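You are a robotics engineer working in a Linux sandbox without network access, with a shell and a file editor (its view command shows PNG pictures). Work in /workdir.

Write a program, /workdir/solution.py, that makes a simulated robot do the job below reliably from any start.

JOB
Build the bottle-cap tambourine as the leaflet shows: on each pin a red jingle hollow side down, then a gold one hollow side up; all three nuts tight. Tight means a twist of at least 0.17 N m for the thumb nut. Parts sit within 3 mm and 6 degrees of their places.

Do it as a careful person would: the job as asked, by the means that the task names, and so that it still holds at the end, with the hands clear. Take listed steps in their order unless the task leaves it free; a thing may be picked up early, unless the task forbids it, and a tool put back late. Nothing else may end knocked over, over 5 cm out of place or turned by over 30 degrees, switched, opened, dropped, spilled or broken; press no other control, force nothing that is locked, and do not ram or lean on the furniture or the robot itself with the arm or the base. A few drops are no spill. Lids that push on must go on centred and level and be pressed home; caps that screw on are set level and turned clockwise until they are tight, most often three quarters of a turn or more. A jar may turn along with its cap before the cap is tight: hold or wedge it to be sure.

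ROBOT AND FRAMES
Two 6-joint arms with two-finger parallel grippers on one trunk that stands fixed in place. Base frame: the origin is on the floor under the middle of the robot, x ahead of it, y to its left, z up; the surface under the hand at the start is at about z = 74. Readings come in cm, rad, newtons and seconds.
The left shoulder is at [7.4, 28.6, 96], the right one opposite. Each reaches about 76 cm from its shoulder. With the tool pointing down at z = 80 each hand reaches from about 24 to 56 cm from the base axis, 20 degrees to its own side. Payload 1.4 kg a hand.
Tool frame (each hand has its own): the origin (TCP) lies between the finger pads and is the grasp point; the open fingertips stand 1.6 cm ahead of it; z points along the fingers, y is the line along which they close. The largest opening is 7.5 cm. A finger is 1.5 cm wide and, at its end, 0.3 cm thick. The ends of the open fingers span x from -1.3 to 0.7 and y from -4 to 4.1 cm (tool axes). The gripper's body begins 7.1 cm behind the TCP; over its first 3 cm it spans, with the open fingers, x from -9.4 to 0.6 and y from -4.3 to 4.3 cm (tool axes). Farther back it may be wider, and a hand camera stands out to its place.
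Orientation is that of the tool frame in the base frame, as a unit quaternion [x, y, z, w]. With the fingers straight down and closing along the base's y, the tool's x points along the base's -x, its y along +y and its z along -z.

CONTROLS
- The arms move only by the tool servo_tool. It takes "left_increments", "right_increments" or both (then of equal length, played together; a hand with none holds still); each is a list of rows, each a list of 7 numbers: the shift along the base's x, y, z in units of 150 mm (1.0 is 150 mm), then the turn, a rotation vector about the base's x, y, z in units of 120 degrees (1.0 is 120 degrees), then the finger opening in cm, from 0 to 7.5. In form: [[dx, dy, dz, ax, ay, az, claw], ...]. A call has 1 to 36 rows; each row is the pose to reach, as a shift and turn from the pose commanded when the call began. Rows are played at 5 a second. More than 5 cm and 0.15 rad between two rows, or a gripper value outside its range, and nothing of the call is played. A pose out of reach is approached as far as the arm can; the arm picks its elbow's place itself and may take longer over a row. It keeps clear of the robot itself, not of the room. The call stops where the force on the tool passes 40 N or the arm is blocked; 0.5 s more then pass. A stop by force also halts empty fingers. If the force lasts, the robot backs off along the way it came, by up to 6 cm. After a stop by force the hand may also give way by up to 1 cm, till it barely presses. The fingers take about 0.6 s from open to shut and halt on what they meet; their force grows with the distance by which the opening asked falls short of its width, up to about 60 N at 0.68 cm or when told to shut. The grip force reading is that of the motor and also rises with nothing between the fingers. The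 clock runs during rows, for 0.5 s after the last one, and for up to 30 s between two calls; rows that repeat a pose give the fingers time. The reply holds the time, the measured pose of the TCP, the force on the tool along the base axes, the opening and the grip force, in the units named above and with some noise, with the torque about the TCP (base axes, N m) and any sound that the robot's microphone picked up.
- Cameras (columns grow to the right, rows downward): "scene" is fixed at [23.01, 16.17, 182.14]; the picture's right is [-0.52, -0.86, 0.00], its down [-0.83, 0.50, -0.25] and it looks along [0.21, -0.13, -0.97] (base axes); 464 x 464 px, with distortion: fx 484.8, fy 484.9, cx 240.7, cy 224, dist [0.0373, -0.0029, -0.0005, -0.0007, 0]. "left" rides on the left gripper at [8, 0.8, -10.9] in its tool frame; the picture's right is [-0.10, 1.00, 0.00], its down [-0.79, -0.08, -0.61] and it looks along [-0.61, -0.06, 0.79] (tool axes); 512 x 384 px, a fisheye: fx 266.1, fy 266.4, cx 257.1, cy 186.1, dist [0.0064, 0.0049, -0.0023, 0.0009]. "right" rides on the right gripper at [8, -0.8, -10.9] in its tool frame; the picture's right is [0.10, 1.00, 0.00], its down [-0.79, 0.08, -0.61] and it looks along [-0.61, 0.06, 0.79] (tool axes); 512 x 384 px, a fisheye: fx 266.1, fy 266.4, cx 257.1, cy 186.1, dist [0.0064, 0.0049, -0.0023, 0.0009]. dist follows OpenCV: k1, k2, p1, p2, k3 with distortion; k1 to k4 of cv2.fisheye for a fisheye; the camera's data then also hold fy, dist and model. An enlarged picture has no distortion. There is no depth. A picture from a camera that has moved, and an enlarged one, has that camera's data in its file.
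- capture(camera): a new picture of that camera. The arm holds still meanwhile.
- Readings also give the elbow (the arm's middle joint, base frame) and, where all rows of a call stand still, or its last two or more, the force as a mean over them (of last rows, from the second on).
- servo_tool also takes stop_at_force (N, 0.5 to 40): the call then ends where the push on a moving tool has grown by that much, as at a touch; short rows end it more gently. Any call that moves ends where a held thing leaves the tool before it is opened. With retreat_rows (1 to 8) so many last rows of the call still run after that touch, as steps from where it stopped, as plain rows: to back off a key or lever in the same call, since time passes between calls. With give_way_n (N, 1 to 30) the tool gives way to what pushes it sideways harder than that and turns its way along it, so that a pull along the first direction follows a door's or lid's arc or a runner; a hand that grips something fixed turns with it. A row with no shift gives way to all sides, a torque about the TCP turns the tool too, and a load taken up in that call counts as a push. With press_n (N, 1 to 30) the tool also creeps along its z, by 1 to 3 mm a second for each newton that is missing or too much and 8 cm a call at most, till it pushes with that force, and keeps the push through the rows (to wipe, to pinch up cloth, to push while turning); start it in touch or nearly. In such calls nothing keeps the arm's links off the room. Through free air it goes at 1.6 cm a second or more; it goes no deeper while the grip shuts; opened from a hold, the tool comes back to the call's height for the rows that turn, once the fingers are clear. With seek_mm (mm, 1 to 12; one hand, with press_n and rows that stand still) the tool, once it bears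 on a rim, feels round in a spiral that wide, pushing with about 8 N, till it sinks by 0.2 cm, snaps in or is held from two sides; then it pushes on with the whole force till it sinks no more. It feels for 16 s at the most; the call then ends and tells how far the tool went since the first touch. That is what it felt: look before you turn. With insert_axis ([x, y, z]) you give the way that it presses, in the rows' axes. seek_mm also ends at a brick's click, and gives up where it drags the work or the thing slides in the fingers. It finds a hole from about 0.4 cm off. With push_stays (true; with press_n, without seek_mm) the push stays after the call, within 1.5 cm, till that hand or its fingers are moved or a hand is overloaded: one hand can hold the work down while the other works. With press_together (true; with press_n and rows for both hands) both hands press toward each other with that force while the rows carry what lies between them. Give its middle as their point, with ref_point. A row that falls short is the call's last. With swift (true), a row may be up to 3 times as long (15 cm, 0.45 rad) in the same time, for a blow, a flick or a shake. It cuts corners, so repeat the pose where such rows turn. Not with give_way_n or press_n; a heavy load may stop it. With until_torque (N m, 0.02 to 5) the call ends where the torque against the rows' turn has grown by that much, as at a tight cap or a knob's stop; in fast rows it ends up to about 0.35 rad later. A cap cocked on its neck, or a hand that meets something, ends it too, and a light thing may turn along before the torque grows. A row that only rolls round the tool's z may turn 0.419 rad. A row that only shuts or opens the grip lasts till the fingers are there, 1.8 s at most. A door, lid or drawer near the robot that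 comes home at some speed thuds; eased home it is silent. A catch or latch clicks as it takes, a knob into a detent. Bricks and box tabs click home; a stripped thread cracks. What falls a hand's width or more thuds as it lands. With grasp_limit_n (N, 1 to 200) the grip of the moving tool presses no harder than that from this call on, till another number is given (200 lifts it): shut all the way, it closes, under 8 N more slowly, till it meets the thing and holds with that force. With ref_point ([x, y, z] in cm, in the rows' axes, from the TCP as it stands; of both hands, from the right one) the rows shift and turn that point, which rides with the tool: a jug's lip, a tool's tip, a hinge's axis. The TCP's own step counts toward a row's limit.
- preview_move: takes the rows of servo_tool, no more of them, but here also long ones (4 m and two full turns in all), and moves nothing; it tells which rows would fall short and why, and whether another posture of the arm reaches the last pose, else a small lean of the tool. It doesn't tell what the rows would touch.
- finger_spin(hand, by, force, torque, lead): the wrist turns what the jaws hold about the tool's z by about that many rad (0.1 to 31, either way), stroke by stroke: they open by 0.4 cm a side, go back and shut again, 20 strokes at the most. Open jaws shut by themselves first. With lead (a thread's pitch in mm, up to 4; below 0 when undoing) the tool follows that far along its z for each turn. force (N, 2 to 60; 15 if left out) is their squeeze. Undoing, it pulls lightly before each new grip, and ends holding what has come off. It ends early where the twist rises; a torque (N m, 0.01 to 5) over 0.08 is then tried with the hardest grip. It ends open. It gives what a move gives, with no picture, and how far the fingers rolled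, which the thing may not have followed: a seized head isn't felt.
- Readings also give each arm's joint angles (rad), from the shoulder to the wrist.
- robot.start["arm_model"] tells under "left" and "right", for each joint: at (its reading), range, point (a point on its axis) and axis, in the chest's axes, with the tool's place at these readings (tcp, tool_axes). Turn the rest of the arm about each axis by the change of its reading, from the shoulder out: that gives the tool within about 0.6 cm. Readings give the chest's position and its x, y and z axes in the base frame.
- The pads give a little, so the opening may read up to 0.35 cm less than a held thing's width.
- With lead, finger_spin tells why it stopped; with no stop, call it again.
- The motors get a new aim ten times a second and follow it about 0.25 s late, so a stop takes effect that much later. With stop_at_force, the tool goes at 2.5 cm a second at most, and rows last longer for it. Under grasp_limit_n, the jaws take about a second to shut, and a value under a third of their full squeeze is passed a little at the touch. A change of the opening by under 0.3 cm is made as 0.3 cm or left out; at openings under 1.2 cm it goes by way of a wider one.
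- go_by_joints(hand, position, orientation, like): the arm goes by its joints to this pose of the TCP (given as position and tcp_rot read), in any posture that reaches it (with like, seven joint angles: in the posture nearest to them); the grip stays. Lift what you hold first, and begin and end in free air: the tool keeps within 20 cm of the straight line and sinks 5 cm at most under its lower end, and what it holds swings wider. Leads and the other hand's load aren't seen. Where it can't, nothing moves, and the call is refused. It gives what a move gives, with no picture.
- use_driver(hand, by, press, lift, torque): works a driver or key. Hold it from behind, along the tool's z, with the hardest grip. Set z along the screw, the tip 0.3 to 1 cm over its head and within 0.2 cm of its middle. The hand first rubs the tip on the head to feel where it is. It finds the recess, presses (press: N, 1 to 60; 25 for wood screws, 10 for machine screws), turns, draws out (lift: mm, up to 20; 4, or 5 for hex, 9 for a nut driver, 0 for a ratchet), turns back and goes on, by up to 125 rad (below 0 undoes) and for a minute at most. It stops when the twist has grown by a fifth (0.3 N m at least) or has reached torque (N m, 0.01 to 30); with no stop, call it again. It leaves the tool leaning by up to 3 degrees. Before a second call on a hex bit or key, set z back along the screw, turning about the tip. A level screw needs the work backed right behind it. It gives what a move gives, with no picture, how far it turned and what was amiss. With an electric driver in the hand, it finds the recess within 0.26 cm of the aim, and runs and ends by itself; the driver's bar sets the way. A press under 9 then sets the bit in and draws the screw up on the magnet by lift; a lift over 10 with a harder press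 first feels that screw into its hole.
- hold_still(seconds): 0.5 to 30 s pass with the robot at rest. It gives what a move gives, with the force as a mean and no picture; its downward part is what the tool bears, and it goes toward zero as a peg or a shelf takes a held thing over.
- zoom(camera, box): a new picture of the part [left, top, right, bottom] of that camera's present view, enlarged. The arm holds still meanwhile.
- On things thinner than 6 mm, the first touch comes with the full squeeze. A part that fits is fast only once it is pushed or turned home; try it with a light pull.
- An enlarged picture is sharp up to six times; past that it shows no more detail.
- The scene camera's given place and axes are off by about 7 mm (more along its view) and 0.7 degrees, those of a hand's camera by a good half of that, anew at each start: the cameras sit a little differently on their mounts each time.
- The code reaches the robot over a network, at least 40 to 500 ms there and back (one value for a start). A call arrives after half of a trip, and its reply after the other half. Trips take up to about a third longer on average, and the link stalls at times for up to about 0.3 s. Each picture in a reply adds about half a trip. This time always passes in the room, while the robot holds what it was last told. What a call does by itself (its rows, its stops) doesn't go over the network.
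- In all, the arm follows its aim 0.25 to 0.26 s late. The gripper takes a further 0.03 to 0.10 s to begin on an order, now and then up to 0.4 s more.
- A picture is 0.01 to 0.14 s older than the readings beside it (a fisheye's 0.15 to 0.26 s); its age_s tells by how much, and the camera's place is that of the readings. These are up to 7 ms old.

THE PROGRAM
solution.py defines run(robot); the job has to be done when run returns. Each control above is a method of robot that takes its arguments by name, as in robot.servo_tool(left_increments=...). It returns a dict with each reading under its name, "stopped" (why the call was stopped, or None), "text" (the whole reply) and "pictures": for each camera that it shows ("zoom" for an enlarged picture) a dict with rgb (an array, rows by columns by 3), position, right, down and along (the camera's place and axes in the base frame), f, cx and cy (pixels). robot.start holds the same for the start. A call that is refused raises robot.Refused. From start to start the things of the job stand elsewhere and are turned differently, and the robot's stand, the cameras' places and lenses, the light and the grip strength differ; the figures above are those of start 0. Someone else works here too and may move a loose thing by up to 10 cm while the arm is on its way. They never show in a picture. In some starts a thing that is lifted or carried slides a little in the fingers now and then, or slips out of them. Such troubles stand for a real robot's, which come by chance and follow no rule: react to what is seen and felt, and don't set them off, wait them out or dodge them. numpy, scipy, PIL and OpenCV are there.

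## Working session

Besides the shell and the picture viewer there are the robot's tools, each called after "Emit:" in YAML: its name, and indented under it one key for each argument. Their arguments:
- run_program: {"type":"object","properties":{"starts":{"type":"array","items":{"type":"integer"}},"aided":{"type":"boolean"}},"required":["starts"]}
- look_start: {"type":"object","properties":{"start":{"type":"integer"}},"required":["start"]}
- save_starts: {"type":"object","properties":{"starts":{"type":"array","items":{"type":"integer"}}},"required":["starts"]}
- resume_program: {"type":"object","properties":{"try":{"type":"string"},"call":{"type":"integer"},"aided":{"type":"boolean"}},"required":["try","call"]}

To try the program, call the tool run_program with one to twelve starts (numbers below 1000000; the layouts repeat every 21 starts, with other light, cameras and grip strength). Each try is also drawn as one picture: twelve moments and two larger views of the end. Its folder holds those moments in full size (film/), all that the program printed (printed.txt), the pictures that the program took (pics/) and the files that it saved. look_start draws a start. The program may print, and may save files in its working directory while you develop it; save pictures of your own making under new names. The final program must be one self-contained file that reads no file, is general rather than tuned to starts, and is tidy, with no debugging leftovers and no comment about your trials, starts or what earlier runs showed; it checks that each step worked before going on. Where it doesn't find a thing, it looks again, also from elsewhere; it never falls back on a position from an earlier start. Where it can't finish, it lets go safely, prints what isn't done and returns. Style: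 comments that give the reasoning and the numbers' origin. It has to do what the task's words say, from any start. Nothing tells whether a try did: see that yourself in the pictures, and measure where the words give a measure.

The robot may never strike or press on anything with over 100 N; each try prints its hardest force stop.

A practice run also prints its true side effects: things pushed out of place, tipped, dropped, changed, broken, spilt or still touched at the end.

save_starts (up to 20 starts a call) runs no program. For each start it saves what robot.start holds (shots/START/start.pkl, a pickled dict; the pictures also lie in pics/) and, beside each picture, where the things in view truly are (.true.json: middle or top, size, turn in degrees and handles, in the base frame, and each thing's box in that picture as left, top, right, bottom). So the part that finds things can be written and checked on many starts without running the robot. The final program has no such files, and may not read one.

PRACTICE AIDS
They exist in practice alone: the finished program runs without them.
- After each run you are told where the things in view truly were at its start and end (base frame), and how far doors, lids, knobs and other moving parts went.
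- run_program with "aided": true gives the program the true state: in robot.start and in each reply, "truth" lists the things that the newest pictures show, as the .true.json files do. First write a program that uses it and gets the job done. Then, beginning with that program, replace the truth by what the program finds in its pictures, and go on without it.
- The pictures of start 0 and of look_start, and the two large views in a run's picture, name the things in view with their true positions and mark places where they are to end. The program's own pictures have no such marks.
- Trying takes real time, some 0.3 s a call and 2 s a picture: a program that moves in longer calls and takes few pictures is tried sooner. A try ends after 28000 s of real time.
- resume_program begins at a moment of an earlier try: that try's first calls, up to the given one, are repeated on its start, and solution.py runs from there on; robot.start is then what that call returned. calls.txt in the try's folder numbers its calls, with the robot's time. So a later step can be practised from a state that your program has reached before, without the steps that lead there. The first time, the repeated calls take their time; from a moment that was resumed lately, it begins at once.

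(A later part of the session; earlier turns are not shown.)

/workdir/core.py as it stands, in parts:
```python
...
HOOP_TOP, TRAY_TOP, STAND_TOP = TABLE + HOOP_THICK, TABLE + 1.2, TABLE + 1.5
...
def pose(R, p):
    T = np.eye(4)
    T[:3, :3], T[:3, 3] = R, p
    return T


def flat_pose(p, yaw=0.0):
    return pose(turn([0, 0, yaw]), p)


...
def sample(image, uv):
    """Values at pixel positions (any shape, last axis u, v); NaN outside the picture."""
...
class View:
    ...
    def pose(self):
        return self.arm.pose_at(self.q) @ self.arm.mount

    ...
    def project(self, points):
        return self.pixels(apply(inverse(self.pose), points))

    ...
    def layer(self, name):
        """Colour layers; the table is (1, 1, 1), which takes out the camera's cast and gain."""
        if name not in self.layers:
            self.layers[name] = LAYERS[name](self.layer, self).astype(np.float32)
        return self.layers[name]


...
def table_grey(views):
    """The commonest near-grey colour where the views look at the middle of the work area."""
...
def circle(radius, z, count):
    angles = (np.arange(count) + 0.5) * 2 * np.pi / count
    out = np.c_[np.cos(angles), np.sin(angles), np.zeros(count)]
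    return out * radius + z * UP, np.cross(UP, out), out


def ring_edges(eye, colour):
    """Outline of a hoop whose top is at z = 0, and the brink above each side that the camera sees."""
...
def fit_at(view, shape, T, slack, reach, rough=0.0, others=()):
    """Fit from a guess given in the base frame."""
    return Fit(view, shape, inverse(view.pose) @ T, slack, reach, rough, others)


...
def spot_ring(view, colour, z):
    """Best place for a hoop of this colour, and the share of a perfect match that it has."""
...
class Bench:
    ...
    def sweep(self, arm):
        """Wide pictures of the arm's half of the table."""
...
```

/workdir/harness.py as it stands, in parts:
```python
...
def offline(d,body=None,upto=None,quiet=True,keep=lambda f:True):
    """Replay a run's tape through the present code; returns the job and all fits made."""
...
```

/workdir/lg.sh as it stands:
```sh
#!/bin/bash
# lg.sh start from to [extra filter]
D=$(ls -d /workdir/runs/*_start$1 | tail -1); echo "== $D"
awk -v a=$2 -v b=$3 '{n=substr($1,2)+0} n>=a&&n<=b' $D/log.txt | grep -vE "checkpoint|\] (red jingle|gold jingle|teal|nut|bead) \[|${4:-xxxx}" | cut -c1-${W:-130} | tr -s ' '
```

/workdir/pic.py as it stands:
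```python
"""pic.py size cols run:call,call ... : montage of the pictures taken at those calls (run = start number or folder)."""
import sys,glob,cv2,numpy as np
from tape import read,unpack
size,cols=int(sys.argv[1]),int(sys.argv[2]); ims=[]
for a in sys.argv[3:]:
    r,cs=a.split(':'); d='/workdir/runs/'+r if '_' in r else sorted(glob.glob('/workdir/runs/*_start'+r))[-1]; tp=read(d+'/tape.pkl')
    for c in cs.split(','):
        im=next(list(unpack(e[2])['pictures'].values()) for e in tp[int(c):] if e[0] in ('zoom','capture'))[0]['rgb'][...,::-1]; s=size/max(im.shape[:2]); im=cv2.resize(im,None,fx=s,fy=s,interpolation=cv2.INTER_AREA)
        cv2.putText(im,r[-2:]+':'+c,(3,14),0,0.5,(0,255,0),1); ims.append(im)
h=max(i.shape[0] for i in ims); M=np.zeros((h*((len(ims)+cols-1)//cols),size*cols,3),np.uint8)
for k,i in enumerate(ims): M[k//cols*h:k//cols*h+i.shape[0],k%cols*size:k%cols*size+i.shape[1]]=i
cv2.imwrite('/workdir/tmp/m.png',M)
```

Emit:
run_program:
  starts: [201,202,203,204,205,206]

```text
start 201: the program ran to its end; ended at 1094 s after 451 calls; force stops 0; side effects: none; picture: runs/033_start201/film.png
truly, at the start (base frame, cm): pinned hoop middle [54.0, 1.6, 76.6], turned -92.0 degrees; teal hoop middle [61.2, 29.4, 75.9], turned -86.0 degrees; red jingle middle [49.9, -19.1, 76.5], turned -65.0 degrees; gold jingle middle [55.0, -16.7, 77.0], turned -65.0 degrees; red jingle middle [52.2, -23.8, 76.5], turned -42.0 degrees; gold jingle middle [57.2, -21.4, 77.0], turned -42.0 degrees; red jingle middle [54.4, -28.5, 76.5], turned -19.0 degrees; gold jingle middle [59.4, -26.1, 77.0], turned -19.0 degrees; red jingle middle [56.6, -33.2, 76.5], turned 4.0 degrees; gold jingle middle [61.7, -30.8, 77.0], turned 4.0 degrees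; red jingle middle [58.9, -37.9, 76.5], turned 27.0 degrees; gold jingle middle [63.9, -35.5, 77.0], turned 27.0 degrees; spacer bead middle [45.3, 28.3, 75.1], turned -90.0 degrees; spacer bead middle [37.6, 31.9, 75.1], turned 87.0 degrees; spacer bead middle [34.7, 22.6, 75.1], turned 139.0 degrees; thumb nut middle [37.4, -13.0, 74.4], turned -124.0 degrees
truly, at the end (base frame, cm): pinned hoop middle [43.1, -1.2, 76.6], turned -95.0 degrees; teal hoop middle [61.2, 29.4, 75.9], turned -86.0 degrees; red jingle middle [49.9, -19.1, 76.5], turned -65.0 degrees; gold jingle middle [55.0, -16.7, 77.0], turned -65.0 degrees; red jingle middle [43.8, 7.1, 75.2], turned -42.0 degrees; gold jingle middle [57.2, -21.4, 77.0], turned -42.0 degrees; red jingle middle [48.6, -7.4, 75.2], turned 143.0 degrees; gold jingle middle [59.4, -26.1, 77.0], turned -19.0 degrees; red jingle middle [56.6, -33.2, 76.5], turned 4.0 degrees; gold jingle middle [61.7, -30.8, 77.0], turned 4.0 degrees; red jingle middle [58.8, -37.9, 76.5], turned 27.0 degrees; gold jingle middle [43.9, 7.2, 75.9], turned 62.0 degrees; spacer bead middle [45.3, 28.3, 75.1], turned -90.0 degrees; spacer bead middle [38.2, 31.7, 75.1], turned 87.0 degrees; spacer bead middle [36.8, -6.6, 76.0], turned 165.0 degrees; thumb nut middle [37.8, -12.6, 74.4], turned -117.0 degrees
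Trouble no red jingle stands at [ 51. -12.]

start 202: the program ran to its end; ended at 2002 s after 839 calls; force stops 0; side effects: none; picture: runs/033_start202/film.png
truly, at the start (base frame, cm): pinned hoop middle [48.6, 0.6, 76.6], turned -91.0 degrees; teal hoop middle [47.6, 25.9, 75.9], turned -116.0 degrees; red jingle middle [45.4, -15.1, 76.5], turned -94.0 degrees; gold jingle middle [51.0, -15.5, 77.0], turned -94.0 degrees; red jingle middle [45.1, -20.3, 76.5], turned -71.0 degrees; gold jingle middle [50.7, -20.6, 77.0], turned -71.0 degrees; red jingle middle [44.8, -25.5, 76.5], turned -48.0 degrees; gold jingle middle [50.4, -25.8, 77.0], turned -48.0 degrees; red jingle middle [44.4, -30.7, 76.5], turned -25.0 degrees; gold jingle middle [50.0, -31.0, 77.0], turned -25.0 degrees; red jingle middle [44.1, -35.8, 76.5], turned -2.0 degrees; gold jingle middle [49.7, -36.2, 77.0], turned -2.0 degrees; spacer bead middle [31.4, 32.9, 75.1], turned -91.0 degrees; spacer bead middle [27.6, 40.6, 75.1], turned -84.0 degrees; spacer bead middle [33.6, -3.6, 75.1], turned 38.0 degrees; thumb nut middle [34.5, 9.2, 74.4], turned 88.0 degrees
truly, at the end (base frame, cm): pinned hoop middle [42.8, -1.0, 76.6], turned -92.0 degrees; teal hoop middle [47.6, 25.9, 75.9], turned -116.0 degrees; red jingle middle [30.9, 16.9, 74.3], turned 20.0 degrees; gold jingle middle [51.0, -15.5, 77.0], turned -94.0 degrees; red jingle middle [45.1, -20.3, 76.5], turned -71.0 degrees; gold jingle middle [50.7, -20.6, 77.0], turned -71.0 degrees; red jingle middle [44.8, -25.5, 76.5], turned -48.0 degrees; gold jingle middle [50.4, -25.8, 77.0], turned -48.0 degrees; red jingle middle [44.4, -30.7, 76.5], turned -25.0 degrees; gold jingle middle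 [50.0, -31.0, 77.0], turned -25.0 degrees; red jingle middle [44.1, -35.8, 76.5], turned -2.0 degrees; gold jingle middle [34.5, -0.6, 75.2], turned -65.0 degrees; spacer bead middle [35.0, 30.3, 75.1], turned -95.0 degrees; spacer bead middle [27.6, 40.6, 75.1], turned -84.0 degrees; spacer bead middle [51.1, -1.3, 76.0], turned 28.0 degrees; thumb nut middle [34.5, 9.2, 74.4], turned 88.0 degrees
Trouble no hand can set up the red jingle at [ 35. -15.]
Trouble no hand can set up the red jingle at [ 35. -15.]
Trouble the left fingers shut at 0.5 cm instead of 3.1
Trouble no hand can set up the red jingle at [30. 18.]
GAVE UP
cap

start 203: the program ran to its end; ended at 1534 s after 692 calls; force stops 0; side effects: none; picture: runs/033_start203/film.png
truly, at the start (base frame, cm): pinned hoop middle [60.2, 6.4, 76.6], turned 36.0 degrees; teal hoop middle [63.0, 34.7, 75.9], turned -81.0 degrees; red jingle middle [47.3, -13.3, 76.5], turned -87.0 degrees; gold jingle middle [52.9, -13.0, 77.0], turned -87.0 degrees; red jingle middle [47.6, -18.5, 76.5], turned -64.0 degrees; gold jingle middle [53.2, -18.2, 77.0], turned -64.0 degrees; red jingle middle [47.8, -23.7, 76.5], turned -41.0 degrees; gold jingle middle [53.4, -23.4, 77.0], turned -41.0 degrees; red jingle middle [48.1, -28.9, 76.5], turned -18.0 degrees; gold jingle middle [53.7, -28.6, 77.0], turned -18.0 degrees; red jingle middle [48.4, -34.1, 76.5], turned 5.0 degrees; gold jingle middle [53.9, -33.8, 77.0], turned 5.0 degrees; spacer bead middle [47.4, 25.2, 75.1], turned -162.0 degrees; spacer bead middle [40.2, 45.3, 75.1], turned 80.0 degrees; spacer bead middle [40.8, 18.8, 75.1], turned 120.0 degrees; thumb nut middle [62.8, -40.3, 74.4], turned -172.0 degrees
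truly, at the end (base frame, cm): pinned hoop middle [47.0, 1.6, 76.6], turned 39.0 degrees; teal hoop middle [63.0, 34.7, 75.9], turned -81.0 degrees; red jingle middle [47.3, -13.3, 76.5], turned -87.0 degrees; gold jingle middle [52.9, -13.0, 77.0], turned -87.0 degrees; red jingle middle [48.5, -18.4, 76.4], turned -89.0 degrees; gold jingle middle [53.2, -18.2, 77.0], turned -64.0 degrees; red jingle middle [48.0, 9.9, 75.2], turned -4.0 degrees; gold jingle middle [53.4, -23.4, 77.0], turned -42.0 degrees; red jingle middle [52.3, -4.8, 75.2], turned -75.0 degrees; gold jingle middle [53.6, -28.6, 77.0], turned -18.0 degrees; red jingle middle [48.3, -34.1, 76.5], turned 5.0 degrees; gold jingle middle [55.1, -25.3, 76.5], turned 27.0 degrees; spacer bead middle [47.4, 25.2, 75.1], turned -162.0 degrees; spacer bead middle [55.0, 19.9, 75.1], turned 44.0 degrees; spacer bead middle [55.3, 0.7, 76.0], turned 100.0 degrees; thumb nut middle [62.4, -24.4, 74.4], turned -154.0 degrees
Trouble no gold jingle lies at [68. 36.]
Trouble no hand can look at the gold jingle at [80. -5.]
Trouble no hand can look at the gold jingle at [ 80. -10.]
Trouble no gold jingle lies at [70. 38.]
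GAVE UP
Trouble no hand can look at the nut at [80. -5.]
Trouble no nut lies at [68. 36.]
Trouble no hand can look at the nut at [ 80. -10.]
Trouble no hand can look at the nut at [80. -5.]
GAVE UP
Trouble the right fingers shut at 0.0 cm instead of 3.1
Trouble stopped in row 9 (right hand): the held thing left the tool; the commanded pose

start 204: the program ran to its end; ended at 30 s after 13 calls; force stops 0; side effects: none; picture: runs/033_start204/film.png
truly, at the start (base frame, cm): pinned hoop middle [55.6, -3.4, 76.6], turned 7.0 degrees; teal hoop middle [52.3, 24.1, 75.9], turned -91.0 degrees; red jingle middle [45.7, -27.7, 76.5], turned -88.0 degrees; gold jingle middle [51.3, -27.5, 77.0], turned -88.0 degrees; red jingle middle [45.9, -32.9, 76.5], turned -65.0 degrees; gold jingle middle [51.5, -32.7, 77.0], turned -65.0 degrees; red jingle middle [46.0, -38.1, 76.5], turned -42.0 degrees; gold jingle middle [51.6, -37.9, 77.0], turned -42.0 degrees; red jingle middle [46.2, -43.3, 76.5], turned -19.0 degrees; gold jingle middle [51.8, -43.1, 77.0], turned -19.0 degrees; red jingle middle [46.4, -48.5, 76.5], turned 4.0 degrees; gold jingle middle [52.0, -48.3, 77.0], turned 4.0 degrees; spacer bead middle [30.1, 15.8, 75.1], turned -116.0 degrees; spacer bead middle [36.1, -3.1, 75.1], turned 140.0 degrees; spacer bead middle [30.4, 28.5, 75.1], turned 165.0 degrees; thumb nut middle [39.2, -16.2, 74.4], turned 34.0 degrees
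truly, at the end (base frame, cm): pinned hoop middle [55.6, -3.4, 76.6], turned 7.0 degrees; teal hoop middle [52.3, 24.1, 75.9], turned -91.0 degrees; red jingle middle [45.7, -27.7, 76.5], turned -88.0 degrees; gold jingle middle [51.3, -27.5, 77.0], turned -88.0 degrees; red jingle middle [45.9, -32.9, 76.5], turned -65.0 degrees; gold jingle middle [51.5, -32.7, 77.0], turned -65.0 degrees; red jingle middle [46.0, -38.1, 76.5], turned -42.0 degrees; gold jingle middle [51.6, -37.9, 77.0], turned -42.0 degrees; red jingle middle [46.2, -43.3, 76.5], turned -19.0 degrees; gold jingle middle [51.8, -43.1, 77.0], turned -19.0 degrees; red jingle middle [46.4, -48.5, 76.5], turned 4.0 degrees; gold jingle middle [52.0, -48.3, 77.0], turned 4.0 degrees; spacer bead middle [30.1, 15.8, 75.1], turned -116.0 degrees; spacer bead middle [36.1, -3.1, 75.1], turned 140.0 degrees; spacer bead middle [30.4, 28.5, 75.1], turned 165.0 degrees; thumb nut middle [39.2, -16.2, 74.4], turned 34.0 degrees
core.Trouble: the pinned hoop is not in sight

start 205: the program ran to its end; ended at 1985 s after 901 calls; force stops 0; side effects: none; picture: runs/033_start205/film.png
truly, at the start (base frame, cm): pinned hoop middle [52.6, -11.0, 76.6], turned -80.0 degrees; teal hoop middle [65.0, 21.1, 75.9], turned -98.0 degrees; red jingle middle [46.2, -31.3, 76.5], turned -95.0 degrees; gold jingle middle [51.7, -31.7, 77.0], turned -95.0 degrees; red jingle middle [45.7, -36.5, 76.5], turned -72.0 degrees; gold jingle middle [51.3, -36.9, 77.0], turned -72.0 degrees; red jingle middle [45.3, -41.7, 76.5], turned -49.0 degrees; gold jingle middle [50.9, -42.1, 77.0], turned -49.0 degrees; red jingle middle [44.9, -46.8, 76.5], turned -26.0 degrees; gold jingle middle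 [50.5, -47.3, 77.0], turned -26.0 degrees; red jingle middle [44.5, -52.0, 76.5], turned -3.0 degrees; gold jingle middle [50.0, -52.5, 77.0], turned -3.0 degrees; spacer bead middle [49.2, 12.0, 75.1], turned 8.0 degrees; spacer bead middle [56.6, 4.6, 75.1], turned 17.0 degrees; spacer bead middle [39.0, 30.6, 75.1], turned -43.0 degrees; thumb nut middle [71.6, -53.1, 74.4], turned 56.0 degrees
truly, at the end (base frame, cm): pinned hoop middle [45.9, -7.4, 76.6], turned -82.0 degrees; teal hoop middle [65.0, 21.1, 75.9], turned -98.0 degrees; red jingle middle [46.1, -31.3, 76.5], turned -95.0 degrees; gold jingle middle [46.9, -15.7, 75.2], turned -101.0 degrees; red jingle middle [40.3, 9.0, 74.3], turned -57.0 degrees; gold jingle middle [49.8, -33.9, 75.5], turned -75.0 degrees; red jingle middle [45.2, -41.6, 76.5], turned -49.0 degrees; gold jingle middle [50.8, -42.1, 77.0], turned -49.0 degrees; red jingle middle [51.1, -24.3, 74.3], turned 6.0 degrees; gold jingle middle [50.4, -47.3, 77.0], turned -26.0 degrees; red jingle middle [44.4, -52.0, 76.5], turned -3.0 degrees; gold jingle middle [50.0, -52.5, 77.0], turned -3.0 degrees; spacer bead middle [49.2, 12.0, 75.1], turned 8.0 degrees; spacer bead middle [54.0, -6.2, 76.0], turned 4.0 degrees; spacer bead middle [46.3, 22.9, 75.1], turned -51.0 degrees; thumb nut middle [71.6, -53.1, 74.4], turned 56.0 degrees
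Trouble stopped in row 1 (left hand): the held thing left the tool; the commanded pose i
Trouble the right fingers shut at 0.0 cm instead of 3.1
Trouble no hand can set up the red jingle at [ 40. -22.]
Trouble no hand can set up the red jingle at [ 40. -22.]
GAVE UP
Trouble no nut lies at [ 51. -33.]
Trouble no nut lies at [ 50. -32.]
Trouble no nut lies at [ 48. -32.]
Trouble no nut lies at [ 51. -33.]
GAVE UP
cap

start 206: the program ran to its end; ended at 1750 s after 806 calls; force stops 0; side effects: none; picture: runs/033_start206/film.png
truly, at the start (base frame, cm): pinned hoop middle [44.7, 5.5, 76.6], turned -6.0 degrees; teal hoop middle [49.8, 34.8, 75.9], turned -75.0 degrees; red jingle middle [44.9, -14.7, 76.5], turned -88.0 degrees; gold jingle middle [50.5, -14.4, 77.0], turned -88.0 degrees; red jingle middle [45.1, -19.8, 76.5], turned -65.0 degrees; gold jingle middle [50.7, -19.6, 77.0], turned -65.0 degrees; red jingle middle [45.3, -25.0, 76.5], turned -42.0 degrees; gold jingle middle [50.9, -24.8, 77.0], turned -42.0 degrees; red jingle middle [45.5, -30.2, 76.5], turned -19.0 degrees; gold jingle middle [51.1, -30.0, 77.0], turned -19.0 degrees; red jingle middle [45.7, -35.4, 76.5], turned 4.0 degrees; gold jingle middle [51.3, -35.2, 77.0], turned 4.0 degrees; spacer bead middle [33.5, 29.6, 75.1], turned 3.0 degrees; spacer bead middle [30.8, 21.6, 75.1], turned 179.0 degrees; spacer bead middle [27.3, 26.3, 75.1], turned 147.0 degrees; thumb nut middle [58.4, -39.7, 74.4], turned 119.0 degrees
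truly, at the end (base frame, cm): pinned hoop middle [40.1, 0.4, 76.6], turned -2.0 degrees; teal hoop middle [49.8, 34.8, 75.9], turned -75.0 degrees; red jingle middle [31.7, 0.7, 75.2], turned -55.0 degrees; gold jingle middle [43.8, -6.8, 75.2], turned -70.0 degrees; red jingle middle [45.1, -19.9, 76.5], turned -65.0 degrees; gold jingle middle [31.8, 0.9, 75.9], turned -30.0 degrees; red jingle middle [46.3, 5.9, 75.2], turned -17.0 degrees; gold jingle middle [50.9, -24.8, 77.0], turned -42.0 degrees; red jingle middle [45.5, -30.2, 76.5], turned -19.0 degrees; gold jingle middle [51.1, -30.0, 77.0], turned -19.0 degrees; red jingle middle [29.2, 45.4, 74.3], turned 7.0 degrees; gold jingle middle [51.3, -35.2, 77.0], turned 4.0 degrees; spacer bead middle [33.5, 29.6, 75.1], turned 3.0 degrees; spacer bead middle [40.5, 8.6, 76.0], turned 175.0 degrees; spacer bead middle [27.3, 26.3, 75.1], turned 147.0 degrees; thumb nut middle [48.0, -8.3, 74.4], turned -169.0 degrees
Trouble no hand can set up the red jingle at [ 35. -22.]
Trouble no red jingle lies at [30. 38.]
Trouble no hand can look at the red jingle at [28. 46.]
Trouble the right fingers shut at 3.3 cm instead of 3.1
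Trouble no nut lies at [44. -6.]
Trouble no nut lies at [44. -6.]
Trouble no nut lies at [44. -6.]
Trouble no nut lies at [42. -3.]
GAVE UP
```

```bash
cd /workdir; cat runs/033_start204/log.txt | tail -5; ./py pic.py 420 3 204:3,5,7,9,11,13; W=170 ./lg.sh 201 0 2000 "held|hoop \[|miss|aimed|grip off"
```

```text
    ~~~~~~~~~~^^
  File "/workdir/core.py", line 1105, in survey
    raise Trouble("the pinned hoop is not in sight")
core.Trouble: the pinned hoop is not in sight

== /workdir/runs/033_start201
[42] misfits [2.5 1.2 1. 3.7 7.3 3.4 4.6 4.8 4.1 5.4 3.7 3. 2. 3.6 4.7 7.8 6.5 7.7 2.2 1.1 2.2 1.7]
[42] red jingle [[49.6, -19.0, 76.2], [51.9, -23.7, 76.2], [54.1, -28.3, 76.2], [58.5, -37.6, 76.2], [56.3, -32.9, 76.2]]
[42] gold jingle [[54.5, -16.6, 76.7], [63.4, -35.1, 76.7], [56.9, -21.2, 76.7], [59.1, -25.9, 76.7], [61.3, -30.5, 76.7]]
[42] bead [[44.8, 28.6, 74.0], [34.4, 22.5, 74.0], [37.1, 32.0, 74.0]]
[42] nut [[35.7, -0.6, 74.0], [37.4, -13.2, 74.0], [40.3, -28.5, 74.0]]
[42] work place [43. -1. 74.9] 1
[43] ferry to [35. 12.5 74. ]
[43] nut from [35.73 -0.59 74. ] left lean 0.0 roll 0.0 t 49.5
[45] found nut 1 [ 0.12 -0.44 0.16] share 0.85
[48] width 2.27 17.5
[54] slide [-10.85 -2.91] -0 left share 1.0 t 129.8
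[59] width 3.49 25.6
[64] OK after 0 t 155.1 104.0
[65] red jingle from [ 51.86 -23.7 76.2 ] right lean 0.3 roll 0.0 t 104.0
[67] found red jingle 1 [0.34 0.24 0.05] share 0.94
[70] width 3.04 17.8
[72] DROPPED red jingle row 7 of 15 [50.43 -7.4 83. ]
[108] stray red jingle 51.0 -12.0 74.3 votes 8.0
[108] red jingle [[49.7, -19.0, 76.2], [54.1, -28.5, 76.2], [56.3, -32.9, 76.2], [58.5, -37.5, 76.2], [51.0, -12.0, 74.0]]
[108] gold jingle [[61.4, -30.5, 76.7], [63.5, -35.1, 76.7], [54.7, -16.6, 76.7], [56.9, -21.2, 76.7], [59.1, -25.9, 76.7]]
[108] bead [[34.4, 22.6, 74.0], [44.9, 28.6, 74.0], [37.2, 32.0, 74.0]]
[108] nut [[34.9, 12.7, 74.0], [37.3, -12.7, 74.0], [40.5, -29.3, 74.0]]
[116] examined red jingle 4 voted [ 51. -11.5 74.3] fit [ 51.19 -11.79 74.34] axis [0.01 0. 1. ] share 0.56
[116] red jingle from [ 51.19 -11.79 74. ] right lean 0.3 roll 0.0 t 275.7
[118] found red jingle 0 [ 0. 0. -0.] share 0.00
[118] TROUBLE no red jingle stands at [ 51. -12.] 
[153] stray red jingle 58.0 -7.0 74.3 votes 7.4
[153] red jingle [[49.6, -19.0, 76.2], [54.1, -28.3, 76.2], [56.2, -32.9, 76.2], [58.4, -37.6, 76.2], [58.0, -7.0, 74.0]]
[153] gold jingle [[59.1, -25.9, 76.7], [61.3, -30.6, 76.7], [54.6, -16.6, 76.7], [63.5, -35.2, 76.7], [56.9, -21.2, 76.7]]
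[153] bead [[44.8, 28.6, 74.0], [34.4, 22.5, 74.0], [37.1, 32.1, 74.0]]
[153] nut [[34.9, 13.2, 74.0], [37.3, -12.9, 74.0], [40.4, -29.0, 74.0]]
[161] examined red jingle 4 voted [58. -7. 74.3] fit [58.09 -6.81 74.26] axis [ 0.01 -0.01 1. ] share 0.68
[161] red jingle from [58.09 -6.81 74. ] right lean 0.5 roll 0.0 t 382.6
[163] found red jingle 1 [-0.01 -0.08 0.02] share 0.75
[166] width 3.01 18.5
[167] to post 5 roll -0.5
[173] down [-0.04 0.04 -0.79] [-0.1, -0.6, -0.7]
[177] found red jingle 1 [-0.06 0.01 0.09] share 0.74
[177] OK after 1 t 319.6 421.5
[177] gold jingle from [ 63.51 -35.21 76.7 ] right lean 0.5 roll 0.0 t 421.5
[179] found gold jingle 1 [ 0.37 0.08 -0.12] share 0.91
[182] width 3.07 18.1
[184] DROPPED gold jingle row 8 of 20 [ 59.2 -16.38 83. ]
[219] red jingle [[49.7, -19.0, 76.2], [58.5, -37.6, 76.2], [54.0, -28.3, 76.2], [56.3, -33.0, 76.2]]
[219] stray gold jingle 61.5 -21.5 74.8 votes 1.4
[219] gold jingle [[54.6, -16.5, 76.7], [57.0, -21.2, 76.7], [59.0, -25.8, 76.7], [61.3, -30.5, 76.7], [61.5, -21.5, 74.5]]
[219] bead [[44.8, 28.6, 74.0], [37.1, 32.1, 74.0], [34.3, 22.5, 74.0]]
[219] nut [[34.9, 12.8, 74.0], [37.3, -13.2, 74.0], [40.4, -28.9, 74.0]]
[227] examined gold jingle 4 voted [ 60.5 -20.5 75.3] fit [ 60.92 -20.39 74.82] axis [0.55 0.27 0.79] share 0.56
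[227] tip right lean 0.45 0.9 roll 0.3 0.0 cost 9.6 0.9 [ 47.5 -35. 74. ] t 538.7
[229] again [0.1 0.04 0.03] share 0.53
[232] width 3.04 18.2
[246] examined gold jingle 4 voted [ 47. -34.5 74.8] fit [ 47.34 -34.85 74.24] axis [-0. 0.02 1. ] share 0.59
[246] gold jingle from [ 47.34 -34.85 74. ] right lean 0.3 roll 0.0 t 593.2
[248] found gold jingle 1 [0.03 0.01 0.01] share 0.93
[252] width 3.04 18.2
[253] to post 5 roll 0.0
[258] down [-0.09 -0.05 -0.93] [-1.5, -1.8, 0.2]
[262] found gold jingle 1 [0.07 0.12 0.11] share 0.78
[262] OK after 0 t 475.4 632.9
[263] bead from [37.1 32.06 74. ] left lean 0.1 roll 0.0 t 475.4
[265] found bead 1 [-0.17 -0.01 0.07] share 0.85
[268] width 1.92 17.5
[270] DROPPED bead row 4 of 18 [38.44 27.48 83. ]
[304] red jingle [[49.7, -19.0, 76.2], [54.0, -28.5, 76.2], [56.2, -32.9, 76.2], [58.5, -37.5, 76.2]]
[304] gold jingle [[54.7, -16.6, 76.7], [61.3, -30.5, 76.7], [56.9, -21.2, 76.7], [59.1, -25.9, 76.7]]
[304] bead [[34.4, 22.6, 74.0], [44.8, 28.6, 74.0], [37.7, 31.9, 74.0]]
[304] nut [[34.9, 12.6, 74.0], [37.3, -12.7, 74.0], [40.7, -29.5, 74.0]]
[305] bead from [34.4 22.55 74. ] left lean 0.0 roll 0.0 t 686.6
[307] found bead 1 [-0.18 0.01 0.15] share 0.86
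[310] width 1.82 17.9
[311] to post 0 roll 1.0
[318] down [-0.11 0.03 -1.03] [-0.7, -0.4, -0.7]
[322] found bead 1 [-0.1 -0.02 -0.02] share 0.78
[322] OK after 0 t 775.0 737.6
[323] nut from [ 37.29 -12.71 74. ] right lean 0.0 roll 1.0 t 737.6
[325] found nut 1 [0.2 0.09 0.05] share 0.75
[328] width 2.27 18.1
[330] DROPPED nut row 4 of 12 [ 37.28 -11.36 83. ]
[365] red jingle [[49.6, -19.0, 76.2], [54.1, -28.3, 76.2], [56.2, -33.0, 76.2], [58.5, -37.6, 76.2]]
[365] gold jingle [[59.1, -25.9, 76.7], [61.3, -30.6, 76.7], [54.7, -16.6, 76.7], [56.9, -21.2, 76.7]]
[365] bead [[44.9, 28.6, 74.0], [37.7, 31.9, 74.0]]
[365] nut [[34.9, 13.1, 74.0], [40.5, -29.1, 74.0], [37.7, -12.4, 74.0]]
[365] OK after 0 t 833.8 875.6
[365] red jingle from [ 54.07 -28.33 76.2 ] right lean 0.1 roll 0.0 t 875.6
[367] found red jingle 1 [ 0.43 0.14 -0. ] share 0.92
[370] width 3.04 18.0
[372] DROPPED red jingle row 9 of 11 [48.36 -7.17 82.31]
[407] stray red jingle 49.0 -9.0 75.3 votes 6.3
[407] red jingle [[49.6, -19.0, 76.2], [58.4, -37.6, 76.2], [56.2, -32.9, 76.2], [49.0, -9.0, 75.0]]
[407] gold jingle [[54.5, -16.5, 76.7], [56.8, -21.2, 76.7], [59.0, -25.9, 76.7], [61.3, -30.5, 76.7]]
[407] bead [[44.8, 28.6, 74.0], [37.7, 31.8, 74.0]]
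[407] nut [[34.8, 12.8, 74.0], [37.7, -12.8, 74.0], [40.4, -28.8, 74.0]]
[415] examined red jingle 4 voted [49.5 -9. 74.8] fit [49.27 -9.02 75.13] axis [ 0.24 -0.35 0.9 ] share 0.50
[415] tip right lean 0.2 0.45 roll -1.4 0.0 cost 0.8 0.5 [ 40. -20. 74.] t 991.8
[417] again [0.05 0.13 0.06] share 0.83
[420] width 3.07 17.6
[435] examined red jingle 4 voted [ 39.5 -19.5 74.3] fit [ 39.52 -19.88 74.41] axis [-0.01 0.01 1. ] share 0.58
[435] red jingle from [ 39.52 -19.88 74. ] right lean 0.0 roll 0.0 t 1053.2
[437] found red jingle 1 [0.09 0.03 0.12] share 0.83
[440] width 3.07 17.9
[441] to post 2 roll 1.0
[447] down [-0.03 0.03 -0.95] [0.7, 0.7, -0.1]
[451] found red jingle 1 [0.04 0.15 0.01] share 0.80
[451] OK after 0 t 929.2 1093.3
```

View /workdir/tmp/m.png

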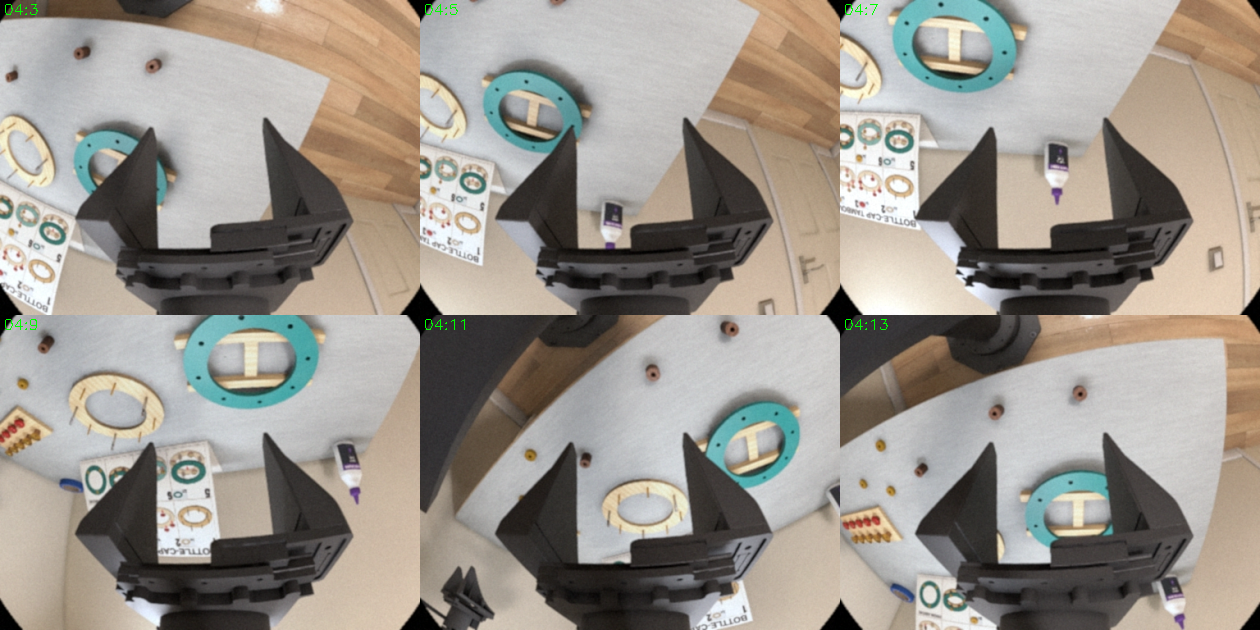

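```bash
cd /workdir && cat > tmp/off2.py <<'EOF'
import sys; sys.path.insert(0,'/workdir')
import harness, core, numpy as np, cv2
from core import *
keep={}
def body(job):
    wide=job.sweep(job.left); job.left.grey=table_grey(wide); print('grey',job.left.grey)
    ims=[]
    for v in wide:
        place,match=spot_ring(v,'wood',HOOP_TOP)
        f=fit_at(v,lambda eye:ring_edges(eye,'wood'),flat_pose(place),[3,3,2,.08,.08,1e-3],1.5)
        print(place,'%.2f'%match,f.pose[:3,3],'%.2f'%f.share)
        ims.append(cv2.resize((v.layer('wood')*255).astype(np.uint8),(420,315)))
        pts=v.project(np.array([55.6,-3.4,74.9])+circle(8.3,0,16)[0])
        print('   warm',sample(v.layer('warm'),pts).round(2)[::2],'rgb',sample(v.rgb.astype(np.float32),pts)[0])
    cv2.imwrite('tmp/m.png',np.vstack([np.hstack(ims[:3]),np.hstack(ims[3:])]))
harness.offline('/workdir/runs/033_start204',body)
EOF
./py tmp/off2.py
```

```text
grey [193.73 195.78 197.72]
[50.  -2.5 74.9] 0.24 [51.52 -5.5  72.49] 0.93
   warm [ 0.03 -0.    0.06 -0.01 -0.    0.07 -0.01  0.02] rgb [208.9  200.09 194.37]
[59.5 23.5 74.9] 0.17 [59.69 22.54 74.91] 0.06
   warm [ 0.03 -0.01  0.07 -0.     nan   nan   nan  0.03] rgb [221.55 214.3  206.55]
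[49.  -0.5 74.9] 0.21 [52.47 -3.14 72.01] 0.97
   warm [ 0.03 -0.01  0.     nan   nan   nan   nan  0.03] rgb [212.36 205.18 199.87]
[ 44.5 -11.5  74.9] 0.19 [ 44.34 -12.8   74.44] 0.14
   warm [ 0.   -0.    0.02 -0.01  0.09 -0.   -0.    0.  ] rgb [154.84 154.31 157.38]
[51.   0.5 74.9] 0.25 [51.36  0.75 74.72] 0.32
   warm [ 0.    0.03  0.03 -0.    0.06 -0.   -0.    0.06] rgb [154.7  153.28 156.11]
[51.5 -2.  74.9] 0.17 [50.09 -1.09 77.28] 0.07
   warm [-0.    0.11  0.04  0.03  0.05 -0.   -0.    0.04] rgb [102.08 103.94 105.46]
```

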